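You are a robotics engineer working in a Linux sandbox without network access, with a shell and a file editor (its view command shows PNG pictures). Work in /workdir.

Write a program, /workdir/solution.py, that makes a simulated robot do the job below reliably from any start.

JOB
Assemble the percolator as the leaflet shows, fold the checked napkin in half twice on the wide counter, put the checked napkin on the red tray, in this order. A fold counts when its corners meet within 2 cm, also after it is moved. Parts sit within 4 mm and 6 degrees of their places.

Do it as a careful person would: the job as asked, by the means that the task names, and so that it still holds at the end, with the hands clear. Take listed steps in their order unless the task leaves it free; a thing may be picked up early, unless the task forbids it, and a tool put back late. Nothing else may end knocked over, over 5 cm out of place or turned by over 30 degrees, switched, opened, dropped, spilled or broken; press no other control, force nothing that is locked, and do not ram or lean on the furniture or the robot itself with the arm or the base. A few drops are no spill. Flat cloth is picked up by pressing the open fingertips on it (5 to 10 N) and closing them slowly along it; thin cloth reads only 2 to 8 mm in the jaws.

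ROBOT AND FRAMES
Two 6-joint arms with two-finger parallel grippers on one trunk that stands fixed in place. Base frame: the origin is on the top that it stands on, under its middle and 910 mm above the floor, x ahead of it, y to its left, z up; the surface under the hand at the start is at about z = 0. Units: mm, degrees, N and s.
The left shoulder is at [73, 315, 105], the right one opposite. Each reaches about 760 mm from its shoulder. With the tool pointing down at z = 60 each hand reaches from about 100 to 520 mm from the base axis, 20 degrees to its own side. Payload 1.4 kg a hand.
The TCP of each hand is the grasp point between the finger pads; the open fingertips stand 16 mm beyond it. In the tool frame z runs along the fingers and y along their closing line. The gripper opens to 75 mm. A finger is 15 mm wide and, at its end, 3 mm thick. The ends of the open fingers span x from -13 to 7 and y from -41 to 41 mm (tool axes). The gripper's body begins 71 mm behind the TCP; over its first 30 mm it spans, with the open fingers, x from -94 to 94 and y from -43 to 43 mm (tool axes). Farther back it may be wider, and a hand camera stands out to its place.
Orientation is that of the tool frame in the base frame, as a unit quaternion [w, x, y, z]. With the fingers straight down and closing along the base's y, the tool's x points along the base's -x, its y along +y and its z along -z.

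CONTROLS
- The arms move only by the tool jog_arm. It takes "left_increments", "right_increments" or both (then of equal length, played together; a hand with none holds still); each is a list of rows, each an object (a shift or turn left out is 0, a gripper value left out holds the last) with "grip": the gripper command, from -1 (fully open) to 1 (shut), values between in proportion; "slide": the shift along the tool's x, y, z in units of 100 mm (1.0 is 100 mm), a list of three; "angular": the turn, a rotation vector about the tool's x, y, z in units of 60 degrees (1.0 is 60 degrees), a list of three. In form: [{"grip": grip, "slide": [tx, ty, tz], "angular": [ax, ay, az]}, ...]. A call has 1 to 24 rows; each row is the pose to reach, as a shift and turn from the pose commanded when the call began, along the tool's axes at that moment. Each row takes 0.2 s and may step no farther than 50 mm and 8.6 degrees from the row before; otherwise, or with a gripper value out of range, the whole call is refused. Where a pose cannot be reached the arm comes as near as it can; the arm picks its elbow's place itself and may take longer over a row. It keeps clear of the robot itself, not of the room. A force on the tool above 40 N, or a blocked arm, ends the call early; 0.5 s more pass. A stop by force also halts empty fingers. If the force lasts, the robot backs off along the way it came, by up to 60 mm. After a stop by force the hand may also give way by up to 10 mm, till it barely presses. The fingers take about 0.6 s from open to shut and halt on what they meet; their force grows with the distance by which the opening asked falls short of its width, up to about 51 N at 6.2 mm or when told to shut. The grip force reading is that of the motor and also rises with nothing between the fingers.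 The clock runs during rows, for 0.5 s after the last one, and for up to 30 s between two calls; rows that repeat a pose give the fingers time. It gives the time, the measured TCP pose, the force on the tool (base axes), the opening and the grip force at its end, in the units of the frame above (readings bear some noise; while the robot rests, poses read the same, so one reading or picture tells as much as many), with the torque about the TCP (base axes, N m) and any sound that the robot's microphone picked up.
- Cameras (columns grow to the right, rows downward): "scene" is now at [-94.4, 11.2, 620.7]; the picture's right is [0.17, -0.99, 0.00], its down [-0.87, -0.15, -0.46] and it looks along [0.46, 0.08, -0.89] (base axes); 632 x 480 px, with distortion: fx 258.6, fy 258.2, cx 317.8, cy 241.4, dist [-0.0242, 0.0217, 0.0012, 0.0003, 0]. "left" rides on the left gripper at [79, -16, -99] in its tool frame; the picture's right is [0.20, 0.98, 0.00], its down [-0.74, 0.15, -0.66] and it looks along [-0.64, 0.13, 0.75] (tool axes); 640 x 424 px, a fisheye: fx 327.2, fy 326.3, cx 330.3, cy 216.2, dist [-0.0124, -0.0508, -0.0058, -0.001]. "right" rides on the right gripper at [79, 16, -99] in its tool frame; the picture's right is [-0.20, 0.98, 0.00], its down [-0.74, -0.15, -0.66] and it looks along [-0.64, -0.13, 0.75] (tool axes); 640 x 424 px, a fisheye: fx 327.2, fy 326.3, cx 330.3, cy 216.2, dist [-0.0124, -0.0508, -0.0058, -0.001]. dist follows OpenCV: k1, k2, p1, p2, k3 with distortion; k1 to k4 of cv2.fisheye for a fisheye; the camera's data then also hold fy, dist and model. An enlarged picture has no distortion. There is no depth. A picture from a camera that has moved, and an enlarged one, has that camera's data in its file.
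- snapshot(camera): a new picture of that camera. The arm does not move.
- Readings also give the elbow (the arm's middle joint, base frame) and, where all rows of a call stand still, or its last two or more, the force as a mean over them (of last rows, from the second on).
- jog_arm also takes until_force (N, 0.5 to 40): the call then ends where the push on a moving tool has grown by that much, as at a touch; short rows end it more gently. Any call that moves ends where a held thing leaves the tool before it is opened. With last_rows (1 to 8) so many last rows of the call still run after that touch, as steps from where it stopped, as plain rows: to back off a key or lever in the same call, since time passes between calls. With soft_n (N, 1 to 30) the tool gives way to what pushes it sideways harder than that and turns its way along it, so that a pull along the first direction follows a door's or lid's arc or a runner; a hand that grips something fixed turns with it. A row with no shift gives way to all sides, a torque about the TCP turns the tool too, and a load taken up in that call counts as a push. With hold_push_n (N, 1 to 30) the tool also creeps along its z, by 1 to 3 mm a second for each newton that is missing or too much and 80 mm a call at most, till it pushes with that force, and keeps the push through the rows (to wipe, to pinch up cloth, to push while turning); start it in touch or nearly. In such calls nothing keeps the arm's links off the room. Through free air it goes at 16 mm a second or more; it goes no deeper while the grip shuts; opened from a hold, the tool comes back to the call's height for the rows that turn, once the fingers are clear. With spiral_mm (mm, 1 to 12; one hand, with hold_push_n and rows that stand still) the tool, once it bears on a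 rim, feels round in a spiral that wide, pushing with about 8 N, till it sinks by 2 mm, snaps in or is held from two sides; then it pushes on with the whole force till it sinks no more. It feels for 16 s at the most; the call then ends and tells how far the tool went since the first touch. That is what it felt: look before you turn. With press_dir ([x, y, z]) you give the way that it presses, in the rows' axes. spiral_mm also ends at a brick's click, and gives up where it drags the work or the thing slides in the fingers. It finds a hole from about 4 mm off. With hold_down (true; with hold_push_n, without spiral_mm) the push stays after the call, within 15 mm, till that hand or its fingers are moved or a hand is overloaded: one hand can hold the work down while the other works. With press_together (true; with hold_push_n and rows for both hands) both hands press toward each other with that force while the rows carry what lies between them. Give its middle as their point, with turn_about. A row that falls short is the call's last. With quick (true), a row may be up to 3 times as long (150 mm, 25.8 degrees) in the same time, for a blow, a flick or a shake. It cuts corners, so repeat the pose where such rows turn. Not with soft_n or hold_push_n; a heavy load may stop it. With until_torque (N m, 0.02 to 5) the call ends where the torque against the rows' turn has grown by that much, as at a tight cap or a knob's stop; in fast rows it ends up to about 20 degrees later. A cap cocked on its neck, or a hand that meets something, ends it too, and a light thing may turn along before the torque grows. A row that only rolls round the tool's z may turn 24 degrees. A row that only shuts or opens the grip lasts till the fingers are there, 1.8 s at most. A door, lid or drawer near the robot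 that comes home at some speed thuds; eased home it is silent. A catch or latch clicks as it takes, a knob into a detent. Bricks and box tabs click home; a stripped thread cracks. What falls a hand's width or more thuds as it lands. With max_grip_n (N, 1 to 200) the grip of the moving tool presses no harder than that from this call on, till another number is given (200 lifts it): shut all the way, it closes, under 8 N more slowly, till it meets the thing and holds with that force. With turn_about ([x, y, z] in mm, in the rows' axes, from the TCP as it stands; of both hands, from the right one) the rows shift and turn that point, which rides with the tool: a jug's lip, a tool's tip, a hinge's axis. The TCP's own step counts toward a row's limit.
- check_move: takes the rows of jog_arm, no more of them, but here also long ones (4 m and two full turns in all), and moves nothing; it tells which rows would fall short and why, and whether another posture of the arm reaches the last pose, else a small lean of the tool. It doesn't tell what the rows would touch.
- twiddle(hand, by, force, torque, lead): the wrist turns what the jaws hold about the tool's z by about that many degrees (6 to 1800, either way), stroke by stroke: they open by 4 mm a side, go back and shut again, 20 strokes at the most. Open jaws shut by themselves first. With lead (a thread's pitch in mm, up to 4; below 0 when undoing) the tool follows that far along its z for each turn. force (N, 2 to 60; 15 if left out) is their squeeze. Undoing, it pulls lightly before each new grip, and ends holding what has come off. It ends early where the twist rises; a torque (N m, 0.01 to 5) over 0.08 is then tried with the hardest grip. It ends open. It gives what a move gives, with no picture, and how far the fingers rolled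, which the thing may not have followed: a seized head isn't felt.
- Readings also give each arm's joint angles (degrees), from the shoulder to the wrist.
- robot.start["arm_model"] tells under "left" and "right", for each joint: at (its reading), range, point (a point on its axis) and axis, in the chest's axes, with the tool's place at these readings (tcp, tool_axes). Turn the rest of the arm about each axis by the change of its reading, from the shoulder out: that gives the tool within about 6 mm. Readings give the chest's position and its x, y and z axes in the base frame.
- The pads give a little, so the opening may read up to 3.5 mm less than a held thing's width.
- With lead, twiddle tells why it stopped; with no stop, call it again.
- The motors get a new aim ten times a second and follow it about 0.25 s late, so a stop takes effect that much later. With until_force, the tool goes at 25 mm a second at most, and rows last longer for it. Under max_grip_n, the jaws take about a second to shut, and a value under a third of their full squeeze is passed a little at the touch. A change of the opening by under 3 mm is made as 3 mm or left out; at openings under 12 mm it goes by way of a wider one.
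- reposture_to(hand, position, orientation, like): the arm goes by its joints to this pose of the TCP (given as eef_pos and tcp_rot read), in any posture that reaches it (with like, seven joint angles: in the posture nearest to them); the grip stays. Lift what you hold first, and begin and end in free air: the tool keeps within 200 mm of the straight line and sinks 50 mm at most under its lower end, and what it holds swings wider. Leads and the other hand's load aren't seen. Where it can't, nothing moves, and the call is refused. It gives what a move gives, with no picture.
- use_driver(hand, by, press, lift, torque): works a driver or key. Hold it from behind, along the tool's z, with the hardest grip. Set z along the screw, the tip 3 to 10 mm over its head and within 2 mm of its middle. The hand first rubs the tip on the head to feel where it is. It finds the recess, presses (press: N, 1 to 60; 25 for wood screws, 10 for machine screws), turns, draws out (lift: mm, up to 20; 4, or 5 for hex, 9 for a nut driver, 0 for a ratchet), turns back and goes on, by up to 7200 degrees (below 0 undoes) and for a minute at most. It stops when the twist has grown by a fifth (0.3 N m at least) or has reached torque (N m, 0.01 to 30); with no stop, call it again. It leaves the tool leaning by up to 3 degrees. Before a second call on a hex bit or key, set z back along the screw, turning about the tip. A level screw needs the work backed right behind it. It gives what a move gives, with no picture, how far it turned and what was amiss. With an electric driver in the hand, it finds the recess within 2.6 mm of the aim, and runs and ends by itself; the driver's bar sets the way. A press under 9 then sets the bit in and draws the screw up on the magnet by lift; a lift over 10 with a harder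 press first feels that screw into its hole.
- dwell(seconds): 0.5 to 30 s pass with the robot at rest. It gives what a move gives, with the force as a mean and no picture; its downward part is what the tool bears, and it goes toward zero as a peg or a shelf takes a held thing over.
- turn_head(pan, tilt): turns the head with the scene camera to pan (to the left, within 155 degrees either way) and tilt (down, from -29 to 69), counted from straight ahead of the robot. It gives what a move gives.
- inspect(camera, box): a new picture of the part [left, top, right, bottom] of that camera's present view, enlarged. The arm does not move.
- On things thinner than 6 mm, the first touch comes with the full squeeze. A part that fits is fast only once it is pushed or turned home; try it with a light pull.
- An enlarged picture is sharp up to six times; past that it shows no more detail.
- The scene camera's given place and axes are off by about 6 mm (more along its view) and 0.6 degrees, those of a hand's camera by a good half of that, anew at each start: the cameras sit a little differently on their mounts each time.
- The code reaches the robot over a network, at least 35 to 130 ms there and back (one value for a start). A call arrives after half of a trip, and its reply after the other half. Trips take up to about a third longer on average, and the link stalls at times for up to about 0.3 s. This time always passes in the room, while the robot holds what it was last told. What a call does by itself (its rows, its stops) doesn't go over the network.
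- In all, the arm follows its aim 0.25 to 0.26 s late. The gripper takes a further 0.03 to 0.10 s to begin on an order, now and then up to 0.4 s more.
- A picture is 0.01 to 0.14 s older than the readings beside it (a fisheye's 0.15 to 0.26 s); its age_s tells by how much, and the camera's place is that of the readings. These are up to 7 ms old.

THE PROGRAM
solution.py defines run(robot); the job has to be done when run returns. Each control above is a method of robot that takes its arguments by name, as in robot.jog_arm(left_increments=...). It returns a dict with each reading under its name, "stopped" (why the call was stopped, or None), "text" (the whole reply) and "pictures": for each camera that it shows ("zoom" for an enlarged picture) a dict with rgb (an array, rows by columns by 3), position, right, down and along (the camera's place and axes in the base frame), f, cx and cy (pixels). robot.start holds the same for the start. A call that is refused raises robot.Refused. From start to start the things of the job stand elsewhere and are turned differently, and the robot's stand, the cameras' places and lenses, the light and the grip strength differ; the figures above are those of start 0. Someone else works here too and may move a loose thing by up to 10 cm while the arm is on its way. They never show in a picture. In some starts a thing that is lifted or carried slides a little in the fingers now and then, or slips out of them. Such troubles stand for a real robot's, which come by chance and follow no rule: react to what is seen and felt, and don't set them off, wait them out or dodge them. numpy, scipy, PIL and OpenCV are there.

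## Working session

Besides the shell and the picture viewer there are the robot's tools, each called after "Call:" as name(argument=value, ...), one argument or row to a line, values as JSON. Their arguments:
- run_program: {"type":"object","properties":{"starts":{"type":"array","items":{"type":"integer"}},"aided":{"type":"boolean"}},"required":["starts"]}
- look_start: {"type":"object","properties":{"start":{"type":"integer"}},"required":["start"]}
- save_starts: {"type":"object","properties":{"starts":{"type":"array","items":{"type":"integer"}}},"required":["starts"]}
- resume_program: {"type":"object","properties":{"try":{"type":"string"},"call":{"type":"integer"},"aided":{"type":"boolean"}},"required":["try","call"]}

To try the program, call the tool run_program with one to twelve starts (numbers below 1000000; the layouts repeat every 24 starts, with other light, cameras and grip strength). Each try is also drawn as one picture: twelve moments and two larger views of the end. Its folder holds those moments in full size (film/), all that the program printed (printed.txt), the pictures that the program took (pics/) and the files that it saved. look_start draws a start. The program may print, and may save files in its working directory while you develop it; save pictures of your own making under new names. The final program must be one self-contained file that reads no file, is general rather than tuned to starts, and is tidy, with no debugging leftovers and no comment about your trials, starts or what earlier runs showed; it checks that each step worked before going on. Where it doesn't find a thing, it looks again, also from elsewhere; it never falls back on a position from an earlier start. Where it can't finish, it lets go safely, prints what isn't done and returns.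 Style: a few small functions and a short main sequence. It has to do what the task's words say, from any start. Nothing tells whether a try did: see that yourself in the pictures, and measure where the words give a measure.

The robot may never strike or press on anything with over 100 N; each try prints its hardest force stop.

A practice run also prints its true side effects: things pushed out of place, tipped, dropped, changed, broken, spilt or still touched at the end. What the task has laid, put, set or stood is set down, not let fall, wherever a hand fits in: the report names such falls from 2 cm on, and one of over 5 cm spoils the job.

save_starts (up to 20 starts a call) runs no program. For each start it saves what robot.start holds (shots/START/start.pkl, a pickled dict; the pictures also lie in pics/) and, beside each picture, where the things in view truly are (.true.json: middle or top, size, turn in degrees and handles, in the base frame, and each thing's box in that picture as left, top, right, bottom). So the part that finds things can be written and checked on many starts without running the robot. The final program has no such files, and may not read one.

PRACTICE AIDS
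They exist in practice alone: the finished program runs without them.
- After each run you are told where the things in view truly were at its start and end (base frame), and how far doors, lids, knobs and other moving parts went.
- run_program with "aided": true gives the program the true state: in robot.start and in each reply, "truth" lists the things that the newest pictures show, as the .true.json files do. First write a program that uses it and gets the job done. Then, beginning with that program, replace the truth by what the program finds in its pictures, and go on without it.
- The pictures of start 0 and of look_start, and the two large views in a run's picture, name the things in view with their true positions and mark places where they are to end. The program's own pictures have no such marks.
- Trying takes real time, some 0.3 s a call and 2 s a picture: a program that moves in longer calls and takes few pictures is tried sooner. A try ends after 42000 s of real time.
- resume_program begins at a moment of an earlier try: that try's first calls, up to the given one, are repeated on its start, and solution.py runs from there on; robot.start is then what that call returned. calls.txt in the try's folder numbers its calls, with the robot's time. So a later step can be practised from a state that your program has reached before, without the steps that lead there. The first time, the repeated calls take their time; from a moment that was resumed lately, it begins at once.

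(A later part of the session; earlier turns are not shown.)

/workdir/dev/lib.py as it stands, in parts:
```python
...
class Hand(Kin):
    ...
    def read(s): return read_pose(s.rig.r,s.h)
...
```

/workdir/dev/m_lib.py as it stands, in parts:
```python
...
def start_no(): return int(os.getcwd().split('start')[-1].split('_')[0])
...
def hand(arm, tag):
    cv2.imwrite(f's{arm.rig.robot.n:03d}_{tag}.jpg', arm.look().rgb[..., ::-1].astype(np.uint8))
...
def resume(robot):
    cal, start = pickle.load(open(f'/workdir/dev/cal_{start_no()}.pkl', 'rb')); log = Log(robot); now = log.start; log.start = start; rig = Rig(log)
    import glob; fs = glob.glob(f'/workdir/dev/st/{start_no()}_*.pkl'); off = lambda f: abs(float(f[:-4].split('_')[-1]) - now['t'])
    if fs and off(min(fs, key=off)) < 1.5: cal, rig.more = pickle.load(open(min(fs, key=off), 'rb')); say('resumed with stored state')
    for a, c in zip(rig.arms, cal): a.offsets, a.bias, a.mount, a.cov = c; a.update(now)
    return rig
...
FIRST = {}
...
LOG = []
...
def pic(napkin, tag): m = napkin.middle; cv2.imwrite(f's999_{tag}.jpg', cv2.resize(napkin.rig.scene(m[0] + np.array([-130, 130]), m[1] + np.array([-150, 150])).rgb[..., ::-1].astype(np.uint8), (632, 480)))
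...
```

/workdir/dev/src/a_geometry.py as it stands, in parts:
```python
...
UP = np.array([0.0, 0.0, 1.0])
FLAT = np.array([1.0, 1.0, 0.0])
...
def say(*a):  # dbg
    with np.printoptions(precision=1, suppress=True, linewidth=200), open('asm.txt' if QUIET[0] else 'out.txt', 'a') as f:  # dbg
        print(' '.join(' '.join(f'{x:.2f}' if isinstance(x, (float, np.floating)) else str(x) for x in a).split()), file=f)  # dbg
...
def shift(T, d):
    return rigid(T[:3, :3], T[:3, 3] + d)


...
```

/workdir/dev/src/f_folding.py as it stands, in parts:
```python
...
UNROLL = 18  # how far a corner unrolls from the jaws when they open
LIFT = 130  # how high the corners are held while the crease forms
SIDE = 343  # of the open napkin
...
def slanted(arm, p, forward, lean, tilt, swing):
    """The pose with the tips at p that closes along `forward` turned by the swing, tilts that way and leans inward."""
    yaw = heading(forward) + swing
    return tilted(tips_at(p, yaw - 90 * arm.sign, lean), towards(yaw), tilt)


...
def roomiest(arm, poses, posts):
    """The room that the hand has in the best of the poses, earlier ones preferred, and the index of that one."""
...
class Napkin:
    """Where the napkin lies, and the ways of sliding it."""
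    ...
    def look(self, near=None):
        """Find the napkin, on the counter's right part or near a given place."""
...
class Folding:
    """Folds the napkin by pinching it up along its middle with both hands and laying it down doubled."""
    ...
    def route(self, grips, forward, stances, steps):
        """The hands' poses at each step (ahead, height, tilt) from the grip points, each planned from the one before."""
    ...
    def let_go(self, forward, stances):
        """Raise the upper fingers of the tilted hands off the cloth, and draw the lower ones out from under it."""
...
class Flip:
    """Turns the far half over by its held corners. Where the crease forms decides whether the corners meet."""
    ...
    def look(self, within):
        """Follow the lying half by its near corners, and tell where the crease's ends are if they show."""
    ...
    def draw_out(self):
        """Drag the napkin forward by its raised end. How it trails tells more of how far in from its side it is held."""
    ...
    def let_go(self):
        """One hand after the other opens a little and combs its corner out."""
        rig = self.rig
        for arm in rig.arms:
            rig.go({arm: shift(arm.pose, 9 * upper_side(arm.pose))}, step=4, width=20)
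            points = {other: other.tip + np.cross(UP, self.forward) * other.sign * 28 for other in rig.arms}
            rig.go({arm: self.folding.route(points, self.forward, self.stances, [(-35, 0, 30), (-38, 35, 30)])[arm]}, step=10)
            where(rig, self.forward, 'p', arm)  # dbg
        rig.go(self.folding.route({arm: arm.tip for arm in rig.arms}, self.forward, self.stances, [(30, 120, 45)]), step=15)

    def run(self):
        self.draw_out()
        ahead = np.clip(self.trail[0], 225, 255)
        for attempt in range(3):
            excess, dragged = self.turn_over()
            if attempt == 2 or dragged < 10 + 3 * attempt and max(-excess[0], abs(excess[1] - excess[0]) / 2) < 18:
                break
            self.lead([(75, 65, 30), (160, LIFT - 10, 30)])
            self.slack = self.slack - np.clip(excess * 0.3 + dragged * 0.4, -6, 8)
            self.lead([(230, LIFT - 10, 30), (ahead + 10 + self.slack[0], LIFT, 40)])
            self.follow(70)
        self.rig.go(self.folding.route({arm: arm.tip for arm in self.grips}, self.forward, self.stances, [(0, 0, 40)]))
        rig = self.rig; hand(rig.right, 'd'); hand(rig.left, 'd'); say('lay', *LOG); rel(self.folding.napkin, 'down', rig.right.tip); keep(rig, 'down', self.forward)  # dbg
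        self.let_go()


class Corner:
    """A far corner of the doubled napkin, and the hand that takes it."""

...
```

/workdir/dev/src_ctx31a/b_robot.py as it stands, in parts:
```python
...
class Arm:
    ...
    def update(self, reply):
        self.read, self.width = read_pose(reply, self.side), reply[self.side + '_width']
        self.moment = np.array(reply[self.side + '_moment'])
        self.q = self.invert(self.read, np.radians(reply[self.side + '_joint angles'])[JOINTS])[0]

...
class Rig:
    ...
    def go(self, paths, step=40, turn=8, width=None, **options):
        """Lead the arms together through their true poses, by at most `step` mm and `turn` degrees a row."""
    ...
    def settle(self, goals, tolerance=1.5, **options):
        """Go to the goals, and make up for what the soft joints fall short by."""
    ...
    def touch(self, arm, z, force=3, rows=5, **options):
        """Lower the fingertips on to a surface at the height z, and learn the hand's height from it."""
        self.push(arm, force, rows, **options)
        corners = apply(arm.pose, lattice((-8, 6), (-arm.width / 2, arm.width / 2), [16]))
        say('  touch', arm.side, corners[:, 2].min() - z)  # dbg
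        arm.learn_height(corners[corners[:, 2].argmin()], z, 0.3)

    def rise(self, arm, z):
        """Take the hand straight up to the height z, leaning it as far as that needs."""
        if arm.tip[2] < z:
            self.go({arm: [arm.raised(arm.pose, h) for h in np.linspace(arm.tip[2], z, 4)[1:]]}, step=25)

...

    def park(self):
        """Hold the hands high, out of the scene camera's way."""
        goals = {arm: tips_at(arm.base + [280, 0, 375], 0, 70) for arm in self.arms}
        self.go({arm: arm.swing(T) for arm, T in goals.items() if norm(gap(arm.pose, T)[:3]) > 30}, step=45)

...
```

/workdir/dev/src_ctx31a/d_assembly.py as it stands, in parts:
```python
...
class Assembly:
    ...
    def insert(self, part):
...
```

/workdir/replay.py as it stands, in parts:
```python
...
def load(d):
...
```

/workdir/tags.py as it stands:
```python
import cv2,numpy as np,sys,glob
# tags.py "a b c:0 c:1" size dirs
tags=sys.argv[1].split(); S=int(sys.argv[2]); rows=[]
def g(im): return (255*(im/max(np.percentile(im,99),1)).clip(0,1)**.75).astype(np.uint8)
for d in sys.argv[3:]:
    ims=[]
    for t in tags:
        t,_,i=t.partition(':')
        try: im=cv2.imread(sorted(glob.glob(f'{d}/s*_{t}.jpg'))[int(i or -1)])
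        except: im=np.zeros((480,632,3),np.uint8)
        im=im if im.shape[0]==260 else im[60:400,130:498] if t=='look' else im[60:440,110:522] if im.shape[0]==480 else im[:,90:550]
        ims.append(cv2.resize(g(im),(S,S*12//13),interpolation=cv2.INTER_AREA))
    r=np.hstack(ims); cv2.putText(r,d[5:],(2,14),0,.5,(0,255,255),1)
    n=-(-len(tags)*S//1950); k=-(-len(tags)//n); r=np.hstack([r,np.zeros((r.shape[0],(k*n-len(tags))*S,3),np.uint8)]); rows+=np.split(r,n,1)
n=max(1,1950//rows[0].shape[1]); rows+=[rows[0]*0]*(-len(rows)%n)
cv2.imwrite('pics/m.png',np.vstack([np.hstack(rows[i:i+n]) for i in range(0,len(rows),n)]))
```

View /workdir/pics/m.png

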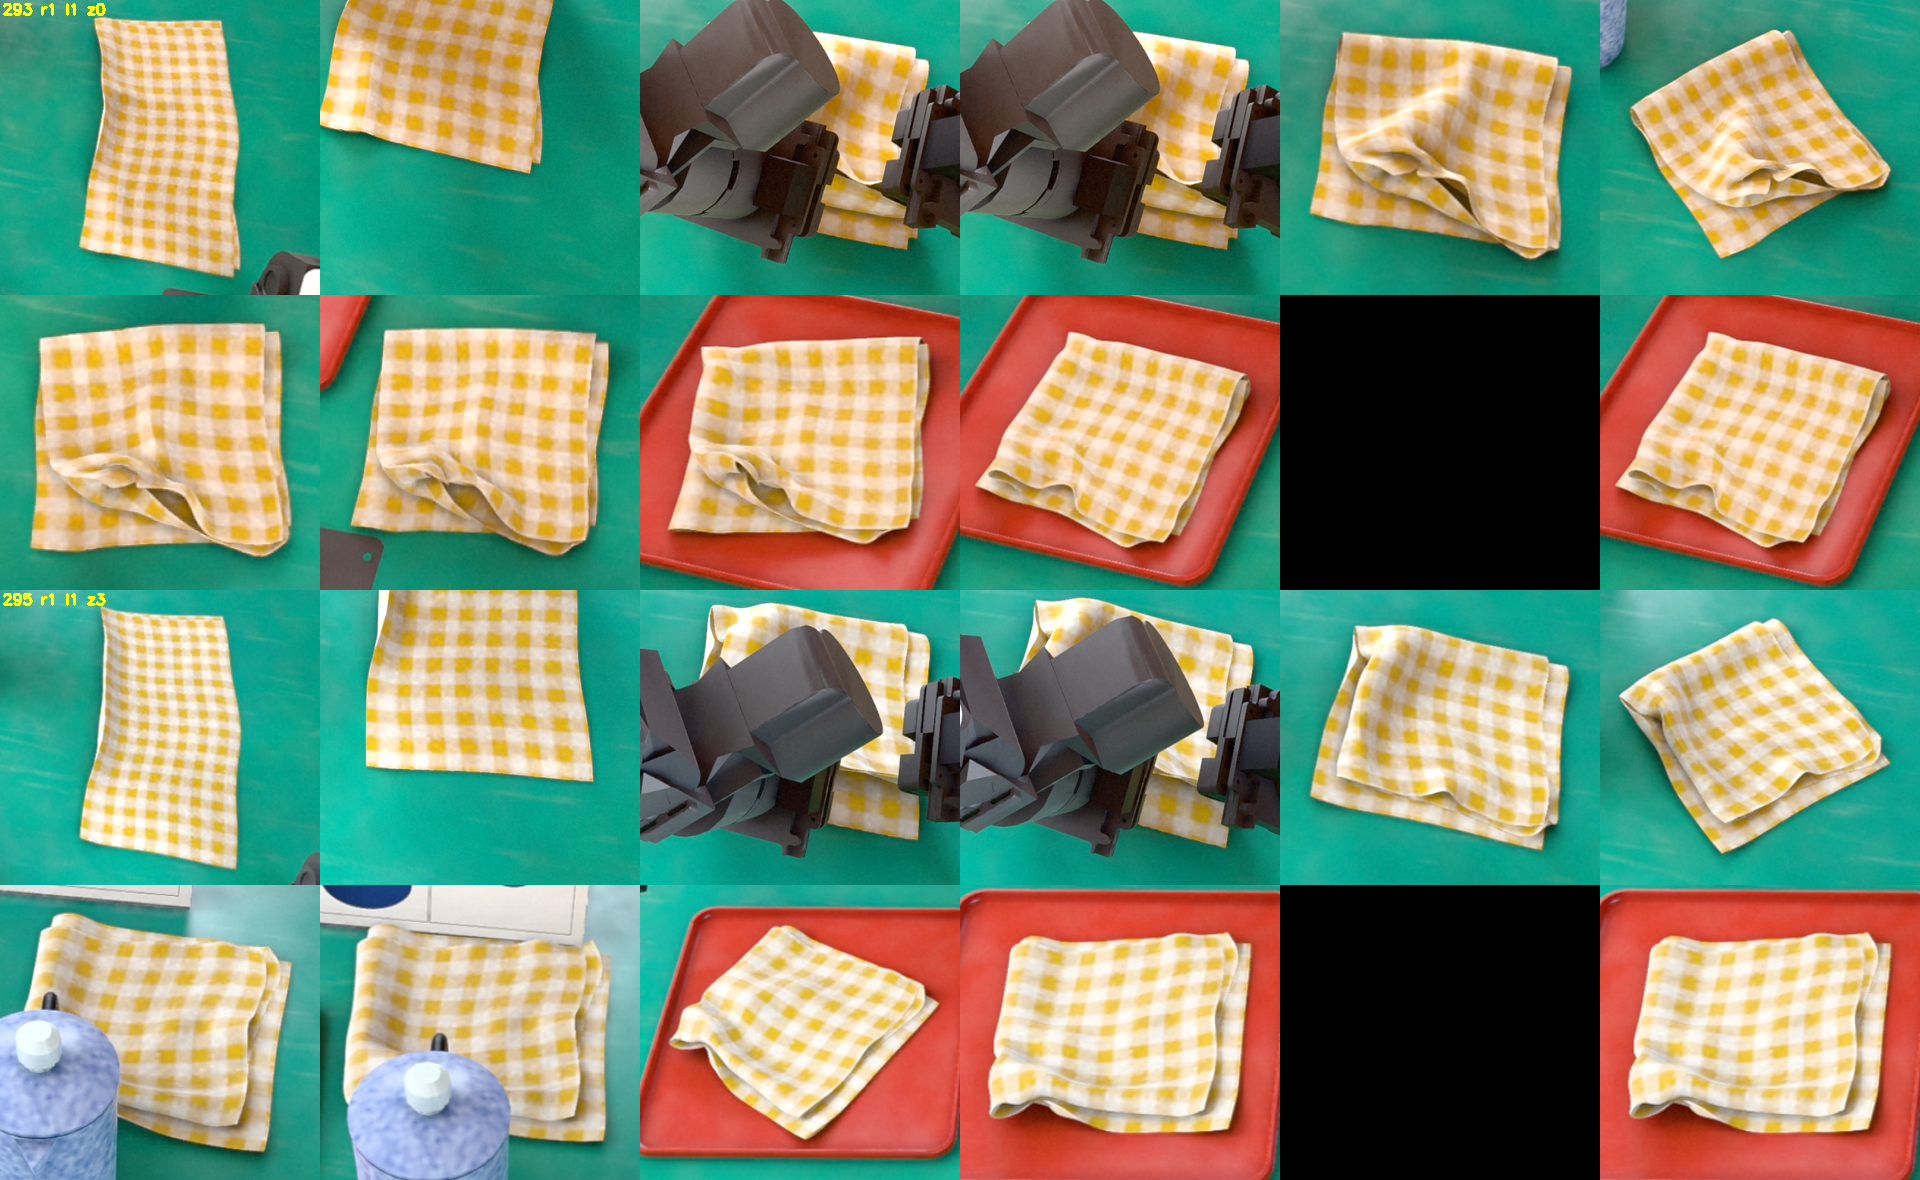

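```bash
cd /workdir && sed -n '/^def hand(/,/^def keep/p;/^def where/,/^def gathered/p' dev/m_lib.py; grep -h "^span" runs/184_start*/out.txt | awk '{print $(NF-1)}' | tr '\n' ' '; python3 tags.py "C d:0 d:1 p:0 p:1 z" 300 runs/184_start{192,197,203,194}
```

```text
def hand(arm, tag):
    cv2.imwrite(f's{arm.rig.robot.n:03d}_{tag}.jpg', arm.look().rgb[..., ::-1].astype(np.uint8))
def keep(rig, *more):
def where(rig, f, tag, arm=None):
    if len(tag) == 1: hand(arm or rig.right, tag)
    else: rig.right.look()
    C = nap(rig)[0]
    if C is None: return
    M = np.c_[-f, np.cross(UP, f), UP]; R = (C[[0, 3, 1]] - C[2]) @ M; FIRST.setdefault('N', C[2])
    say(' ', tag, ints(R[0]), ints(R[1]), ints(R[2, :2]), 'N', ints(((C[2] - FIRST['N']) @ M)[:2]))
def gathered(N, stage):
134+0.7 126+0.3 131 117+0.6 128+0.5 132+0.6 122+0.7 141+0.3 122+0.3 129+0.6 135+0.4 121+0.4 
```

View /workdir/pics/m.png

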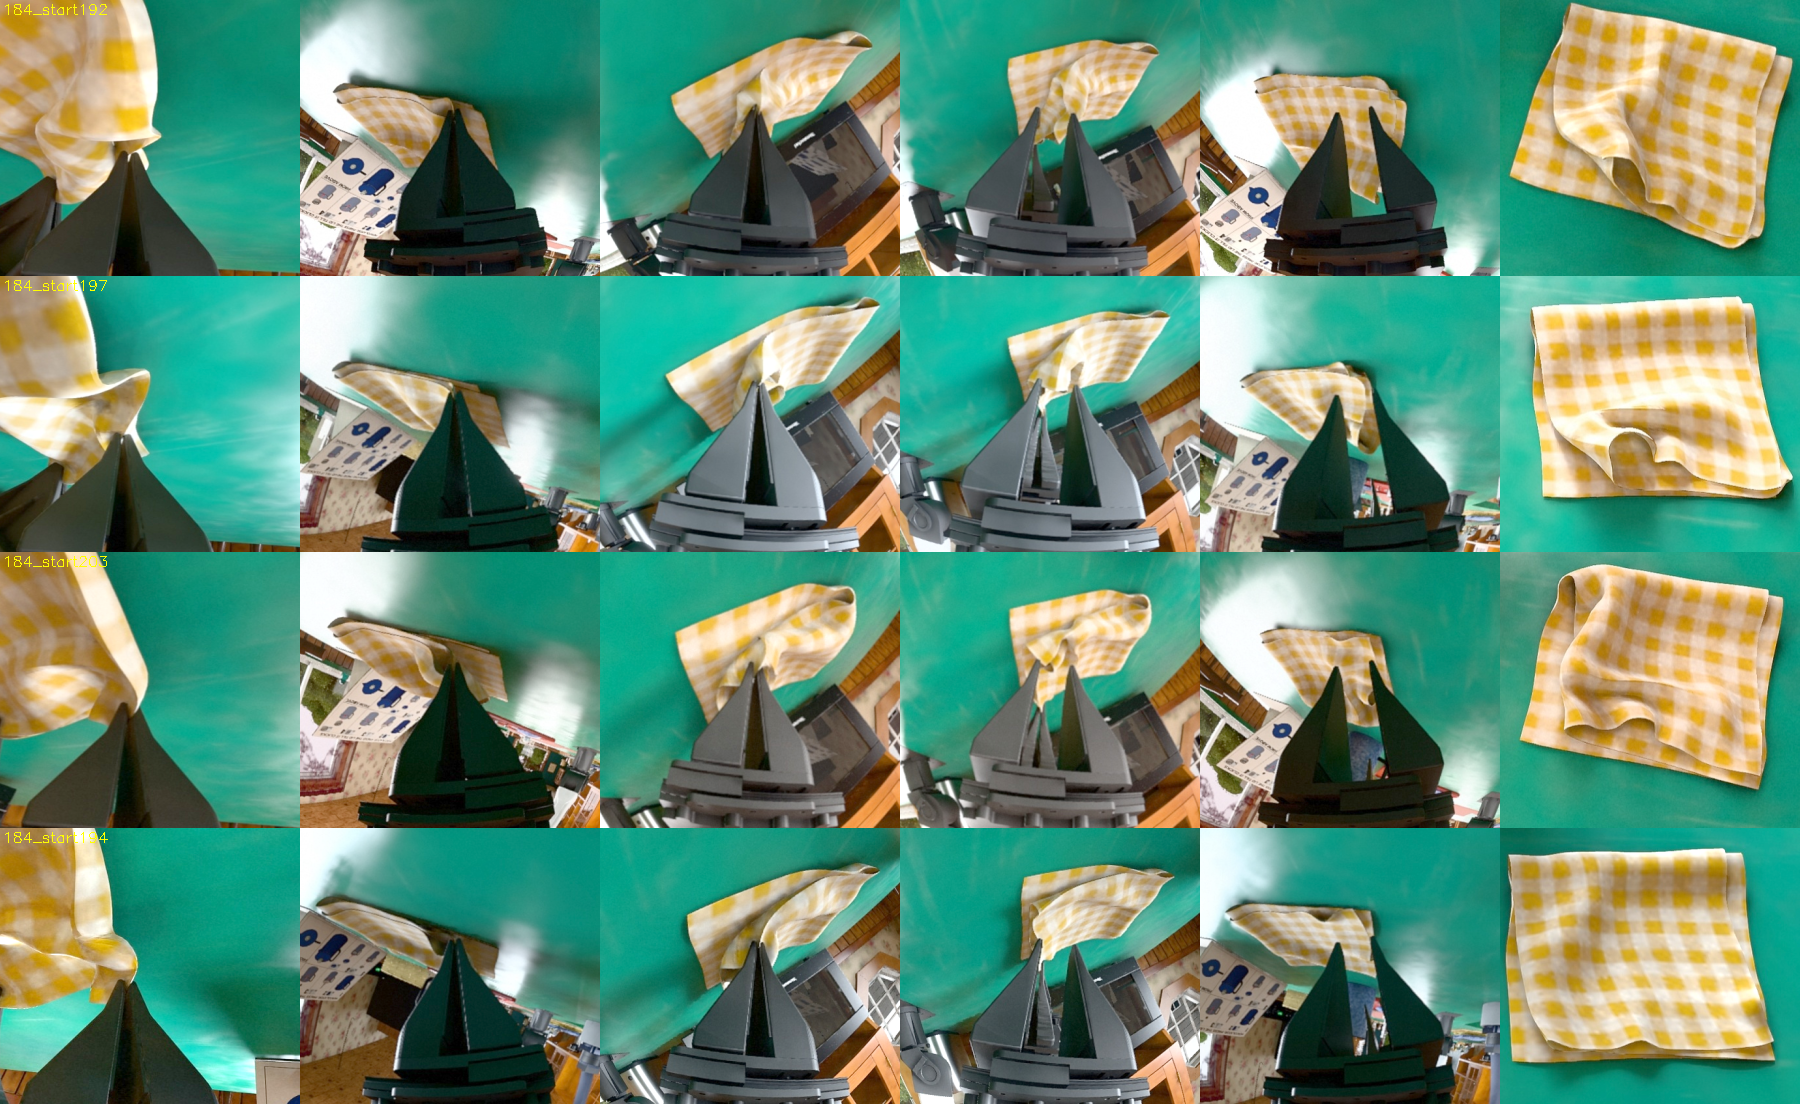

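```bash
cd /workdir && cat dev/m_k43.py; for s in 192 197 203 199 193 194 196; do grep -h "^down" runs/184_start$s/out.txt | tail -1 | sed "s/^/$s /"; done; sed -n '/^def report/,/^def setup/p' dev/m_lib.py
```

```text
def run(robot):
    rig = resume(robot); napkin = Napkin(rig); napkin.corners, napkin.C, napkin.posts, first, g = rig.more[1:]; FIRST.update(first)
    rig.on_cloth = True; F = Folding(napkin)
    try: Flip(F, dict(zip(rig.arms[::-1], g)), 6).run(); napkin.look(); pic(napkin, 'z')
    except Trouble as t: say('FAILED', t, *LOG)
192 down [[175,39,17],[171,42,13],[180,28,-1],[187,30,3]] [171 40 15] # 246
197 down [[162,39,21],[159,36,13],[168,29,0],[179,37,0]] [153 40 16] # 234
203 down [[158,38,30],[159,38,32],[167,31,0],[173,33,1]] [149 46 14] # 236
199 down [[189,4,26],[186,12,17],[217,8,0],[220,12,0]] [185 14 15] # 262
193 down [[166,49,16],[161,52,8],[174,49,-1],[182,52,2]] [159 55 14] # 226
194 down [[180,14,19],[185,11,27],[196,14,-1],[200,14,0]] [176 15 15] # 219
196 down [[176,27,27],[173,25,20],[181,12,0],[184,10,1]] [170 22 14] # 188
def report(N):
    C, t = nap(N.rig)
    if C is None: say('look', N.middle[:2].round(), N.sides.round(), '#', N.rig.robot.n); return
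    D = norm(C[:, None] - C); f = N.forward; rel = (C - C.mean(0)) @ np.c_[f, np.cross(UP, f)]
    say('look', N.middle[:2].round(), round(heading(f)), N.sides.round(), 'gaps', *[round(d) for d in D[np.triu_indices(4, 1)] if d < 200], str(rel.round().astype(int).tolist()).replace(' ', '') if D.max() < 200 else str(np.round((C[np.argsort(C[:, 2])[::-1]][[0]] * 0 + C[[2, 3] if D[1, 2] < 200 else [1, 3]] - C[[1, 0] if D[1, 2] < 200 else [0, 2]]) @ np.c_[f, np.cross(UP, f)]).astype(int).tolist()).replace(' ', '') * int(np.sort(D[0])[1] < 200), 'z', round(t['top_z']), '#', N.rig.robot.n)
    return C
def setup(robot):
```

```bash
cd /workdir && cat > dev/m_k44.py <<'E'
def run(robot):
    rig = resume(robot); napkin = Napkin(rig); napkin.corners, napkin.C, napkin.posts, first, g = pickle.load(open(f'/workdir/dev/held_{start_no()}.pkl', 'rb')); FIRST.update(first)
    rig.on_cloth = True; F = Flip(Folding(napkin), dict(zip(rig.arms[::-1], g)), 6); F.forward = rig.more[1]
    try: F.let_go(); napkin.look(); pic(napkin, 'z')
    except Trouble as t: say('FAILED', t, *LOG)
E
python3 - <<'E'
import sys; sys.path.insert(0,'dev'); from ed import sub
sub('f_folding.py','''            points = {other: other.tip + np.cross(UP, self.forward) * other.sign * 28 for other in rig.arms}
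            rig.go({arm: self.folding.route(points, self.forward, self.stances, [(-35, 0, 30), (-38, 35, 30)])[arm]}, step=10)
''','''            back, out = COMB[arm.side]
            points = {other: other.tip + np.cross(UP, self.forward) * other.sign * out - self.forward * back for other in rig.arms}
            rig.go({arm: self.folding.route(points, self.forward, self.stances, [(0, 0, 30), (-3, 35, 30)])[arm]}, step=10)
''','''LIFT = 130''','''COMB = {'left': (12, 65), 'right': (35, 28)}  # how far back and outward the opened jaws go to comb a corner out
LIFT = 130''')
E
python3 dev/build.py dev/m_k44.py
```

```text
1851 lines
```

Call:
resume_program(
  try="184_start192",
  call=246,
  aided=true,
)

```text
start 192: the program ran to its end; ended at 341 s after 10 calls; force stops 0; side effects: none; picture: runs/187_start192/film.png
truly, at the start (base frame, mm): percolator middle [365.0, 108.0, 58.0], turned 176.0 degrees; pump stem middle [224.0, 380.0, 56.0], turned 122.0 degrees; coil spring middle [305.0, 354.0, 12.0], turned 122.0 degrees; coffee strainer middle [285.0, 269.0, 22.0], turned 122.0 degrees; spreader disc middle [397.0, 338.0, 10.0], turned 122.0 degrees; percolator lid middle [326.0, 440.0, 24.0], turned 122.0 degrees; checked napkin middle [422.0, -206.0, 0.0], its own corners [[238.0, -36.0, 1.0], [255.0, -379.0, 1.0], [597.0, -368.0, 1.0], [579.0, -26.0, 1.0]], 100% lying open; wide counter top [400.0, 70.0, 0.0], turned -90.0 degrees; red tray top [307.0, 360.0, 4.0], turned 122.0 degrees; red tray middle [307.0, 360.0, 6.0], turned 122.0 degrees; microwave door middle [481.0, -493.0, 144.0], turned to 0.0 degrees (shut 0.0, open 100.0); microwave time dial middle [236.0, -468.0, 149.0], turned to 0.0 degrees (shut 0.0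, open 330.0); microwave stop button middle [258.0, -477.0, 47.0], slid to -0.0 (shut 0.0, open 2.0); microwave start button middle [214.0, -477.0, 47.0], slid to -0.0 (shut 0.0, open 2.0); orange t-shirt middle [195.0, 794.0, 2.0], its own corners (two of the hem, then the upper outer ends) [[362.0, 1025.0, 2.0], [29.0, 1025.0, 2.0], [-57.0, 679.0, 3.0], [447.0, 679.0, 3.0]], the middle of its top edge [195.0, 591.0, 2.0], 100% lying open; microwave turntable middle [472.0, -663.0, 49.0], turned to 0.0 degrees (shut 0.0, open 90.0)
truly, at the end (base frame, mm): percolator middle [365.0, 108.0, 58.0], turned 176.0 degrees; pump stem middle [224.0, 380.0, 56.0], turned 122.0 degrees; coil spring middle [305.0, 354.0, 12.0], turned 122.0 degrees; coffee strainer middle [285.0, 269.0, 22.0], turned 122.0 degrees; spreader disc middle [397.0, 338.0, 10.0], turned 122.0 degrees; percolator lid middle [326.0, 440.0, 24.0], turned 122.0 degrees; checked napkin middle [330.0, -185.0, 6.0], its own corners [[244.0, -250.0, 7.0], [249.0, -253.0, 1.0], [242.0, -250.0, 1.0], [245.0, -250.0, 14.0]], 27% lying open; wide counter top [400.0, 70.0, 0.0], turned -90.0 degrees; red tray top [307.0, 360.0, 4.0], turned 122.0 degrees; microwave time dial middle [236.0, -468.0, 149.0], turned to 0.0 degrees (shut 0.0, open 330.0); microwave door middle [481.0, -493.0, 144.0], turned to 0.0 degrees (shut 0.0, open 100.0); microwave stop button middle [258.0, -477.0, 47.0], slid to -0.0 (shut 0.0, open 2.0); microwave start button middle [214.0, -477.0, 47.0], slid to -0.0 (shut 0.0, open 2.0); red tray middle [307.0, 360.0, 6.0], turned 122.0 degrees; glass dish middle [425.0, -678.0, 296.0], turned 180.0 degrees
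truly, parts that move: microwave door turns from 0 (shut) to 100 (open) degrees: 0 at the start, 0 to 0 on the way, 0 at the end; microwave time dial turns from 0 (shut) to 330 (open) degrees: 0 at the start, 0 to 0 on the way, 0 at the end; microwave stop button slides from 0 (shut) to 2 (open) mm: -0 at the start, -0 to -0 on the way, -0 at the end; microwave start button slides from 0 (shut) to 2 (open) mm: -0 at the start, -0 to -0 on the way, -0 at the end; microwave turntable turns from 0 (shut) to 90 (open) degrees: 0 at the start, 0 to 0 on the way, 0 at the end; toaster cancel button slides from 0 (shut) to 2 (open) mm: -0 at the start, -0 to -0 on the way, -0 at the end; toaster browning dial turns from 0 (shut) to 250 (open) degrees: 100 at the start, 100 to 100 on the way, 100 at the end
```

Call:
resume_program(
  try="184_start197",
  call=234,
  aided=true,
)

```text
start 197: the program ran to its end; ended at 311 s after 10 calls; force stops 0; side effects: none; picture: runs/188_start197/film.png
truly, at the start (base frame, mm): percolator middle [386.0, 98.0, 58.0], turned -168.0 degrees; pump stem middle [278.0, 461.0, 56.0], turned 86.0 degrees; coil spring middle [329.0, 393.0, 12.0], turned 86.0 degrees; coffee strainer middle [263.0, 336.0, 22.0], turned 86.0 degrees; spreader disc middle [394.0, 326.0, 10.0], turned 86.0 degrees; percolator lid middle [395.0, 450.0, 24.0], turned 86.0 degrees; checked napkin middle [353.0, -197.0, 0.0], its own corners [[136.0, -73.0, 1.0], [228.0, -403.0, 1.0], [560.0, -318.0, 1.0], [468.0, 12.0, 1.0]], 100% lying open; wide counter top [400.0, 70.0, 0.0], turned -90.0 degrees; red tray top [333.0, 397.0, 4.0], turned 86.0 degrees; red tray middle [333.0, 397.0, 6.0], turned 86.0 degrees; microwave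 door middle [481.0, -493.0, 144.0], turned to 0.0 degrees (shut 0.0, open 100.0); microwave time dial middle [236.0, -468.0, 149.0], turned to 0.0 degrees (shut 0.0, open 330.0); microwave stop button middle [258.0, -477.0, 47.0], slid to -0.0 (shut 0.0, open 2.0); orange t-shirt middle [195.0, 794.0, 2.0], its own corners (two of the hem, then the upper outer ends) [[362.0, 1025.0, 2.0], [29.0, 1025.0, 2.0], [-57.0, 679.0, 3.0], [447.0, 679.0, 3.0]], the middle of its top edge [195.0, 591.0, 2.0], 100% lying open; microwave start button middle [214.0, -477.0, 47.0], slid to -0.0 (shut 0.0, open 2.0); microwave turntable middle [472.0, -663.0, 49.0], turned to 0.0 degrees (shut 0.0, open 90.0)
truly, at the end (base frame, mm): percolator middle [386.0, 98.0, 58.0], turned -168.0 degrees; pump stem middle [278.0, 461.0, 56.0], turned 86.0 degrees; coil spring middle [329.0, 393.0, 12.0], turned 86.0 degrees; coffee strainer middle [263.0, 336.0, 22.0], turned 86.0 degrees; spreader disc middle [394.0, 326.0, 10.0], turned 86.0 degrees; percolator lid middle [395.0, 450.0, 24.0], turned 86.0 degrees; checked napkin middle [366.0, -159.0, 5.0], its own corners [[302.0, -245.0, 9.0], [309.0, -251.0, 1.0], [298.0, -244.0, 2.0], [308.0, -248.0, 11.0]], 27% lying open; wide counter top [400.0, 70.0, 0.0], turned -90.0 degrees; red tray top [333.0, 397.0, 4.0], turned 86.0 degrees; microwave time dial middle [236.0, -468.0, 149.0], turned to 0.0 degrees (shut 0.0, open 330.0); microwave door middle [481.0, -493.0, 144.0], turned to 0.0 degrees (shut 0.0, open 100.0); microwave stop button middle [258.0, -477.0, 47.0], slid to -0.0 (shut 0.0, open 2.0); microwave start button middle [214.0, -477.0, 47.0], slid to -0.0 (shut 0.0, open 2.0); red tray middle [333.0, 397.0, 6.0],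 turned 86.0 degrees; glass dish middle [425.0, -678.0, 296.0], turned 180.0 degrees
truly, parts that move: microwave door turns from 0 (shut) to 100 (open) degrees: 0 at the start, 0 to 0 on the way, 0 at the end; microwave time dial turns from 0 (shut) to 330 (open) degrees: 0 at the start, 0 to 0 on the way, 0 at the end; microwave stop button slides from 0 (shut) to 2 (open) mm: -0 at the start, -0 to -0 on the way, -0 at the end; microwave start button slides from 0 (shut) to 2 (open) mm: -0 at the start, -0 to -0 on the way, -0 at the end; microwave turntable turns from 0 (shut) to 90 (open) degrees: 0 at the start, 0 to 0 on the way, 0 at the end; toaster cancel button slides from 0 (shut) to 2 (open) mm: -0 at the start, -0 to -0 on the way, -0 at the end; toaster browning dial turns from 0 (shut) to 250 (open) degrees: 100 at the start, 100 to 100 on the way, 100 at the end
```

Call:
resume_program(
  try="184_start203",
  call=236,
  aided=true,
)

```text
start 203: the program ran to its end; ended at 327 s after 10 calls; force stops 0; side effects: none; picture: runs/189_start203/film.png
truly, at the start (base frame, mm): percolator middle [404.0, 77.0, 58.0], turned 5.0 degrees; pump stem middle [363.0, 315.0, 56.0], turned -113.0 degrees; coil spring middle [336.0, 396.0, 12.0], turned -113.0 degrees; coffee strainer middle [417.0, 429.0, 22.0], turned -113.0 degrees; spreader disc middle [295.0, 480.0, 10.0], turned -113.0 degrees; percolator lid middle [254.0, 362.0, 24.0], turned -113.0 degrees; checked napkin middle [370.0, -179.0, 0.0], its own corners [[169.0, -30.0, 1.0], [223.0, -369.0, 1.0], [562.0, -322.0, 1.0], [508.0, 17.0, 1.0]], 100% lying open; wide counter top [400.0, 70.0, 0.0], turned -90.0 degrees; red tray top [330.0, 393.0, 4.0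], turned -113.0 degrees; red tray middle [330.0, 393.0, 6.0], turned -113.0 degrees; microwave door middle [481.0, -493.0, 144.0], turned to 0.0 degrees (shut 0.0, open 100.0); microwave time dial middle [236.0, -468.0, 149.0], turned to 0.0 degrees (shut 0.0, open 330.0); microwave stop button middle [258.0, -477.0, 47.0], slid to -0.0 (shut 0.0, open 2.0); microwave start button middle [214.0, -477.0, 47.0], slid to -0.0 (shut 0.0, open 2.0); percolator leaflet middle [710.0, 234.0, 133.0], turned -89.0 degrees; microwave turntable middle [472.0, -663.0, 49.0], turned to 0.0 degrees (shut 0.0, open 90.0)
truly, at the end (base frame, mm): percolator middle [404.0, 77.0, 58.0], turned 5.0 degrees; pump stem middle [363.0, 315.0, 56.0], turned -113.0 degrees; coil spring middle [336.0, 396.0, 12.0], turned -113.0 degrees; coffee strainer middle [417.0, 429.0, 22.0], turned -113.0 degrees; spreader disc middle [295.0, 480.0, 10.0], turned -113.0 degrees; percolator lid middle [254.0, 362.0, 24.0], turned -113.0 degrees; checked napkin middle [389.0, -146.0, 5.0], its own corners [[313.0, -222.0, 4.0], [313.0, -224.0, 1.0], [307.0, -221.0, 1.0], [304.0, -223.0, 1.0]], 26% lying open; wide counter top [400.0, 70.0, 0.0], turned -90.0 degrees; red tray top [330.0, 393.0, 4.0], turned -113.0 degrees; microwave time dial middle [236.0, -468.0, 149.0], turned to 0.0 degrees (shut 0.0, open 330.0); microwave door middle [481.0, -493.0, 144.0], turned to 0.0 degrees (shut 0.0, open 100.0); microwave stop button middle [258.0, -477.0, 47.0], slid to -0.0 (shut 0.0, open 2.0); red tray middle [330.0, 393.0, 6.0], turned -113.0 degrees; microwave start button middle [214.0, -477.0, 47.0], slid to -0.0 (shut 0.0, open 2.0); glass dish middle [425.0, -678.0, 296.0], turned 180.0 degrees
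truly, parts that move: microwave door turns from 0 (shut) to 100 (open) degrees: 0 at the start, 0 to 0 on the way, 0 at the end; microwave time dial turns from 0 (shut) to 330 (open) degrees: 0 at the start, 0 to 0 on the way, 0 at the end; microwave stop button slides from 0 (shut) to 2 (open) mm: -0 at the start, -0 to -0 on the way, -0 at the end; microwave start button slides from 0 (shut) to 2 (open) mm: -0 at the start, -0 to -0 on the way, -0 at the end; microwave turntable turns from 0 (shut) to 90 (open) degrees: 0 at the start, 0 to 0 on the way, 0 at the end; toaster cancel button slides from 0 (shut) to 2 (open) mm: -0 at the start, -0 to -0 on the way, -0 at the end; toaster browning dial turns from 0 (shut) to 250 (open) degrees: 100 at the start, 100 to 100 on the way, 100 at the end
```

```bash
cd /workdir && python3 tags.py "p:0 z" 240 runs/184_start192 runs/187_start192 runs/184_start197 runs/188_start197 runs/184_start203 runs/189_start203
```

```text
(no output)
```

View /workdir/pics/m.png

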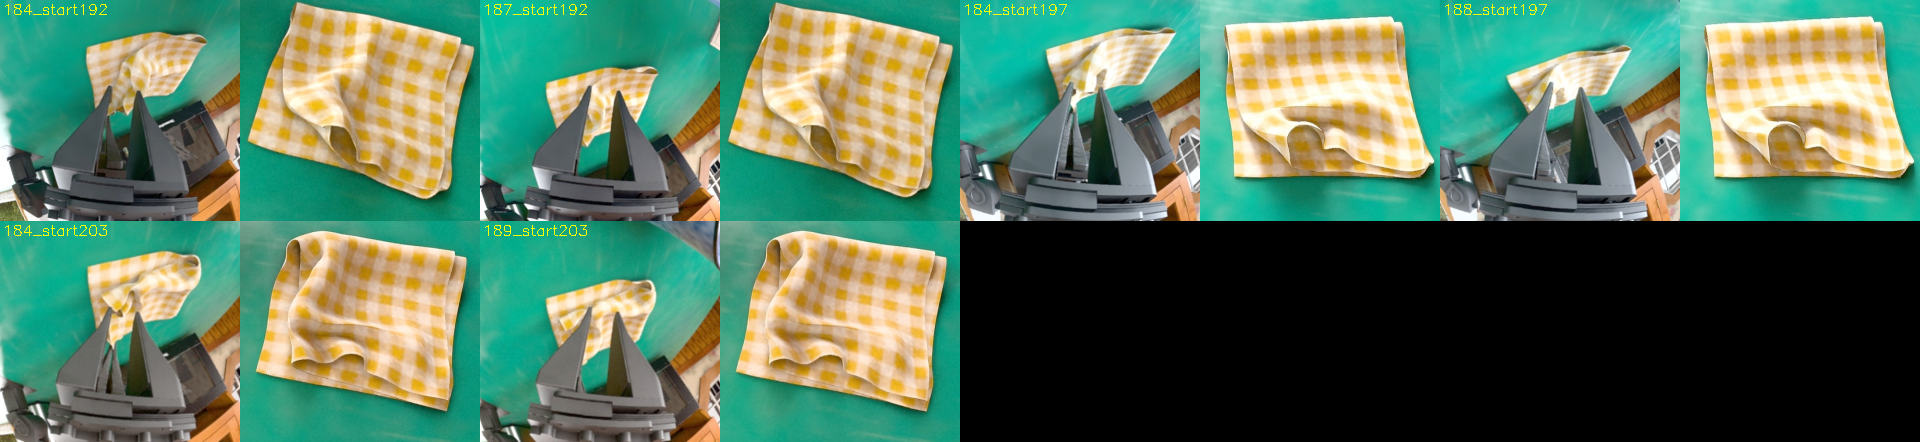

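```bash
cd /workdir; python3 - <<'E'
import sys; sys.path.insert(0,'dev'); from ed import sub
sub('f_folding.py','''            back, out = COMB[arm.side]
            points = {other: other.tip + np.cross(UP, self.forward) * other.sign * out - self.forward * back for other in rig.arms}
            rig.go({arm: self.folding.route(points, self.forward, self.stances, [(0, 0, 30), (-3, 35, 30)])[arm]}, step=10)
''','''            points = {other: other.tip + np.cross(UP, self.forward) * other.sign * 28 for other in rig.arms}
            rig.go({arm: self.folding.route(points, self.forward, self.stances, [(-35, 0, 30), (-38, 35, 30)])[arm]}, step=10)
''','''COMB = {'left': (12, 65), 'right': (35, 28)}  # how far back and outward the opened jaws go to comb a corner out
''','','''    def run(self):
        self.draw_out()''','''    def smooth(self):
        """Stroke out the hump that the left hand's grip leaves in the flap, passing just above the flat cloth."""
        rig, arm, left = self.rig, self.rig.left, np.cross(UP, self.forward)
        start, way = self.corner + self.forward * 50 + left * 55, left * 135 - self.forward * 40
        poses = [slanted(arm, start, self.forward, lean, 0, 0) for lean in (30, 15, 0, -15)]
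        room, best = roomiest(arm, [shift(T, way) for T in poses], self.folding.napkin.posts)
        if room > 5:
            rig.park([rig.right])
            rig.go({arm: [shift(poses[best], UP * z) for z in (80, 25)]}, step=15, width=14)
            rig.touch(arm, 4, 2, 8)
            touched = arm.pose
            rig.settle({arm: shift(touched, UP * 7)}, 1)
            for share in np.linspace(0.25, 1, 4):
                rig.go({arm: shift(touched, UP * 7 + way * share)}, step=8)
                say('  stroke', (arm.pose - touched)[2, 3]); hand(arm, 's')  # dbg
            rig.rise(arm, 120)

    def run(self):
        self.draw_out()''','''  # dbg
        self.let_go()

''','''  # dbg
        self.let_go()
        self.smooth()

''')
sub('b_robot.py','def park(self):','def park(self, arms=None):','0, 70) for arm in self.arms}','0, 70) for arm in arms or self.arms}')
s=open('dev/m_k44.py').read().replace("try: F.let_go();","F.corner = (rig.right.tip - F.forward * 20 - np.cross(UP, F.forward) * 14) * FLAT\n    try: F.look(35); F.let_go(); F.smooth();")
open('dev/m_k44.py','w').write(s)
E
python3 dev/build.py dev/m_k44.py
```

```text
1868 lines
```

Call:
resume_program(
  try="184_start197",
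  call=234,
  aided=true,
)

```text
start 197: the program ran to its end; ended at 331 s after 26 calls; force stops 0; side effects: none; picture: runs/190_start197/film.png
truly, at the start (base frame, mm): percolator middle [386.0, 98.0, 58.0], turned -168.0 degrees; pump stem middle [278.0, 461.0, 56.0], turned 86.0 degrees; coil spring middle [329.0, 393.0, 12.0], turned 86.0 degrees; coffee strainer middle [263.0, 336.0, 22.0], turned 86.0 degrees; spreader disc middle [394.0, 326.0, 10.0], turned 86.0 degrees; percolator lid middle [395.0, 450.0, 24.0], turned 86.0 degrees; checked napkin middle [353.0, -197.0, 0.0], its own corners [[136.0, -73.0, 1.0], [228.0, -403.0, 1.0], [560.0, -318.0, 1.0], [468.0, 12.0, 1.0]], 100% lying open; wide counter top [400.0, 70.0, 0.0], turned -90.0 degrees; red tray top [333.0, 397.0, 4.0], turned 86.0 degrees; red tray middle [333.0, 397.0, 6.0], turned 86.0 degrees; microwave door middle [481.0, -493.0, 144.0], turned to 0.0 degrees (shut 0.0, open 100.0); microwave time dial middle [236.0, -468.0, 149.0], turned to 0.0 degrees (shut 0.0, open 330.0); microwave stop button middle [258.0, -477.0, 47.0], slid to -0.0 (shut 0.0, open 2.0); orange t-shirt middle [195.0, 794.0, 2.0], its own corners (two of the hem, then the upper outer ends) [[362.0, 1025.0, 2.0], [29.0, 1025.0, 2.0], [-57.0, 679.0, 3.0], [447.0, 679.0, 3.0]], the middle of its top edge [195.0, 591.0, 2.0], 100% lying open; microwave start button middle [214.0, -477.0, 47.0], slid to -0.0 (shut 0.0, open 2.0); microwave turntable middle [472.0, -663.0, 49.0], turned to 0.0 degrees (shut 0.0, open 90.0)
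truly, at the end (base frame, mm): percolator middle [386.0, 98.0, 58.0], turned -168.0 degrees; pump stem middle [278.0, 461.0, 56.0], turned 86.0 degrees; coil spring middle [329.0, 393.0, 12.0], turned 86.0 degrees; coffee strainer middle [263.0, 336.0, 22.0], turned 86.0 degrees; spreader disc middle [394.0, 326.0, 10.0], turned 86.0 degrees; percolator lid middle [395.0, 450.0, 24.0], turned 86.0 degrees; checked napkin middle [366.0, -159.0, 4.0], its own corners [[304.0, -249.0, 11.0], [308.0, -251.0, 1.0], [297.0, -244.0, 2.0], [305.0, -250.0, 11.0]], 27% lying open; wide counter top [400.0, 70.0, 0.0], turned -90.0 degrees; red tray top [333.0, 397.0, 4.0], turned 86.0 degrees; microwave time dial middle [236.0, -468.0, 149.0], turned to 0.0 degrees (shut 0.0, open 330.0); microwave door middle [481.0, -493.0, 144.0], turned to 0.0 degrees (shut 0.0, open 100.0); microwave stop button middle [258.0, -477.0, 47.0], slid to -0.0 (shut 0.0, open 2.0); microwave start button middle [214.0, -477.0, 47.0], slid to -0.0 (shut 0.0, open 2.0); red tray middle [333.0, 397.0, 6.0], turned 86.0 degrees; glass dish middle [425.0, -678.0, 296.0], turned 180.0 degrees
truly, parts that move: microwave door turns from 0 (shut) to 100 (open) degrees: 0 at the start, 0 to 0 on the way, 0 at the end; microwave time dial turns from 0 (shut) to 330 (open) degrees: 0 at the start, 0 to 0 on the way, 0 at the end; microwave stop button slides from 0 (shut) to 2 (open) mm: -0 at the start, -0 to -0 on the way, -0 at the end; microwave start button slides from 0 (shut) to 2 (open) mm: -0 at the start, -0 to -0 on the way, -0 at the end; microwave turntable turns from 0 (shut) to 90 (open) degrees: 0 at the start, 0 to 0 on the way, 0 at the end; toaster cancel button slides from 0 (shut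) to 2 (open) mm: -0 at the start, -0 to -0 on the way, -0 at the end; toaster browning dial turns from 0 (shut) to 250 (open) degrees: 100 at the start, 100 to 100 on the way, 100 at the end
```

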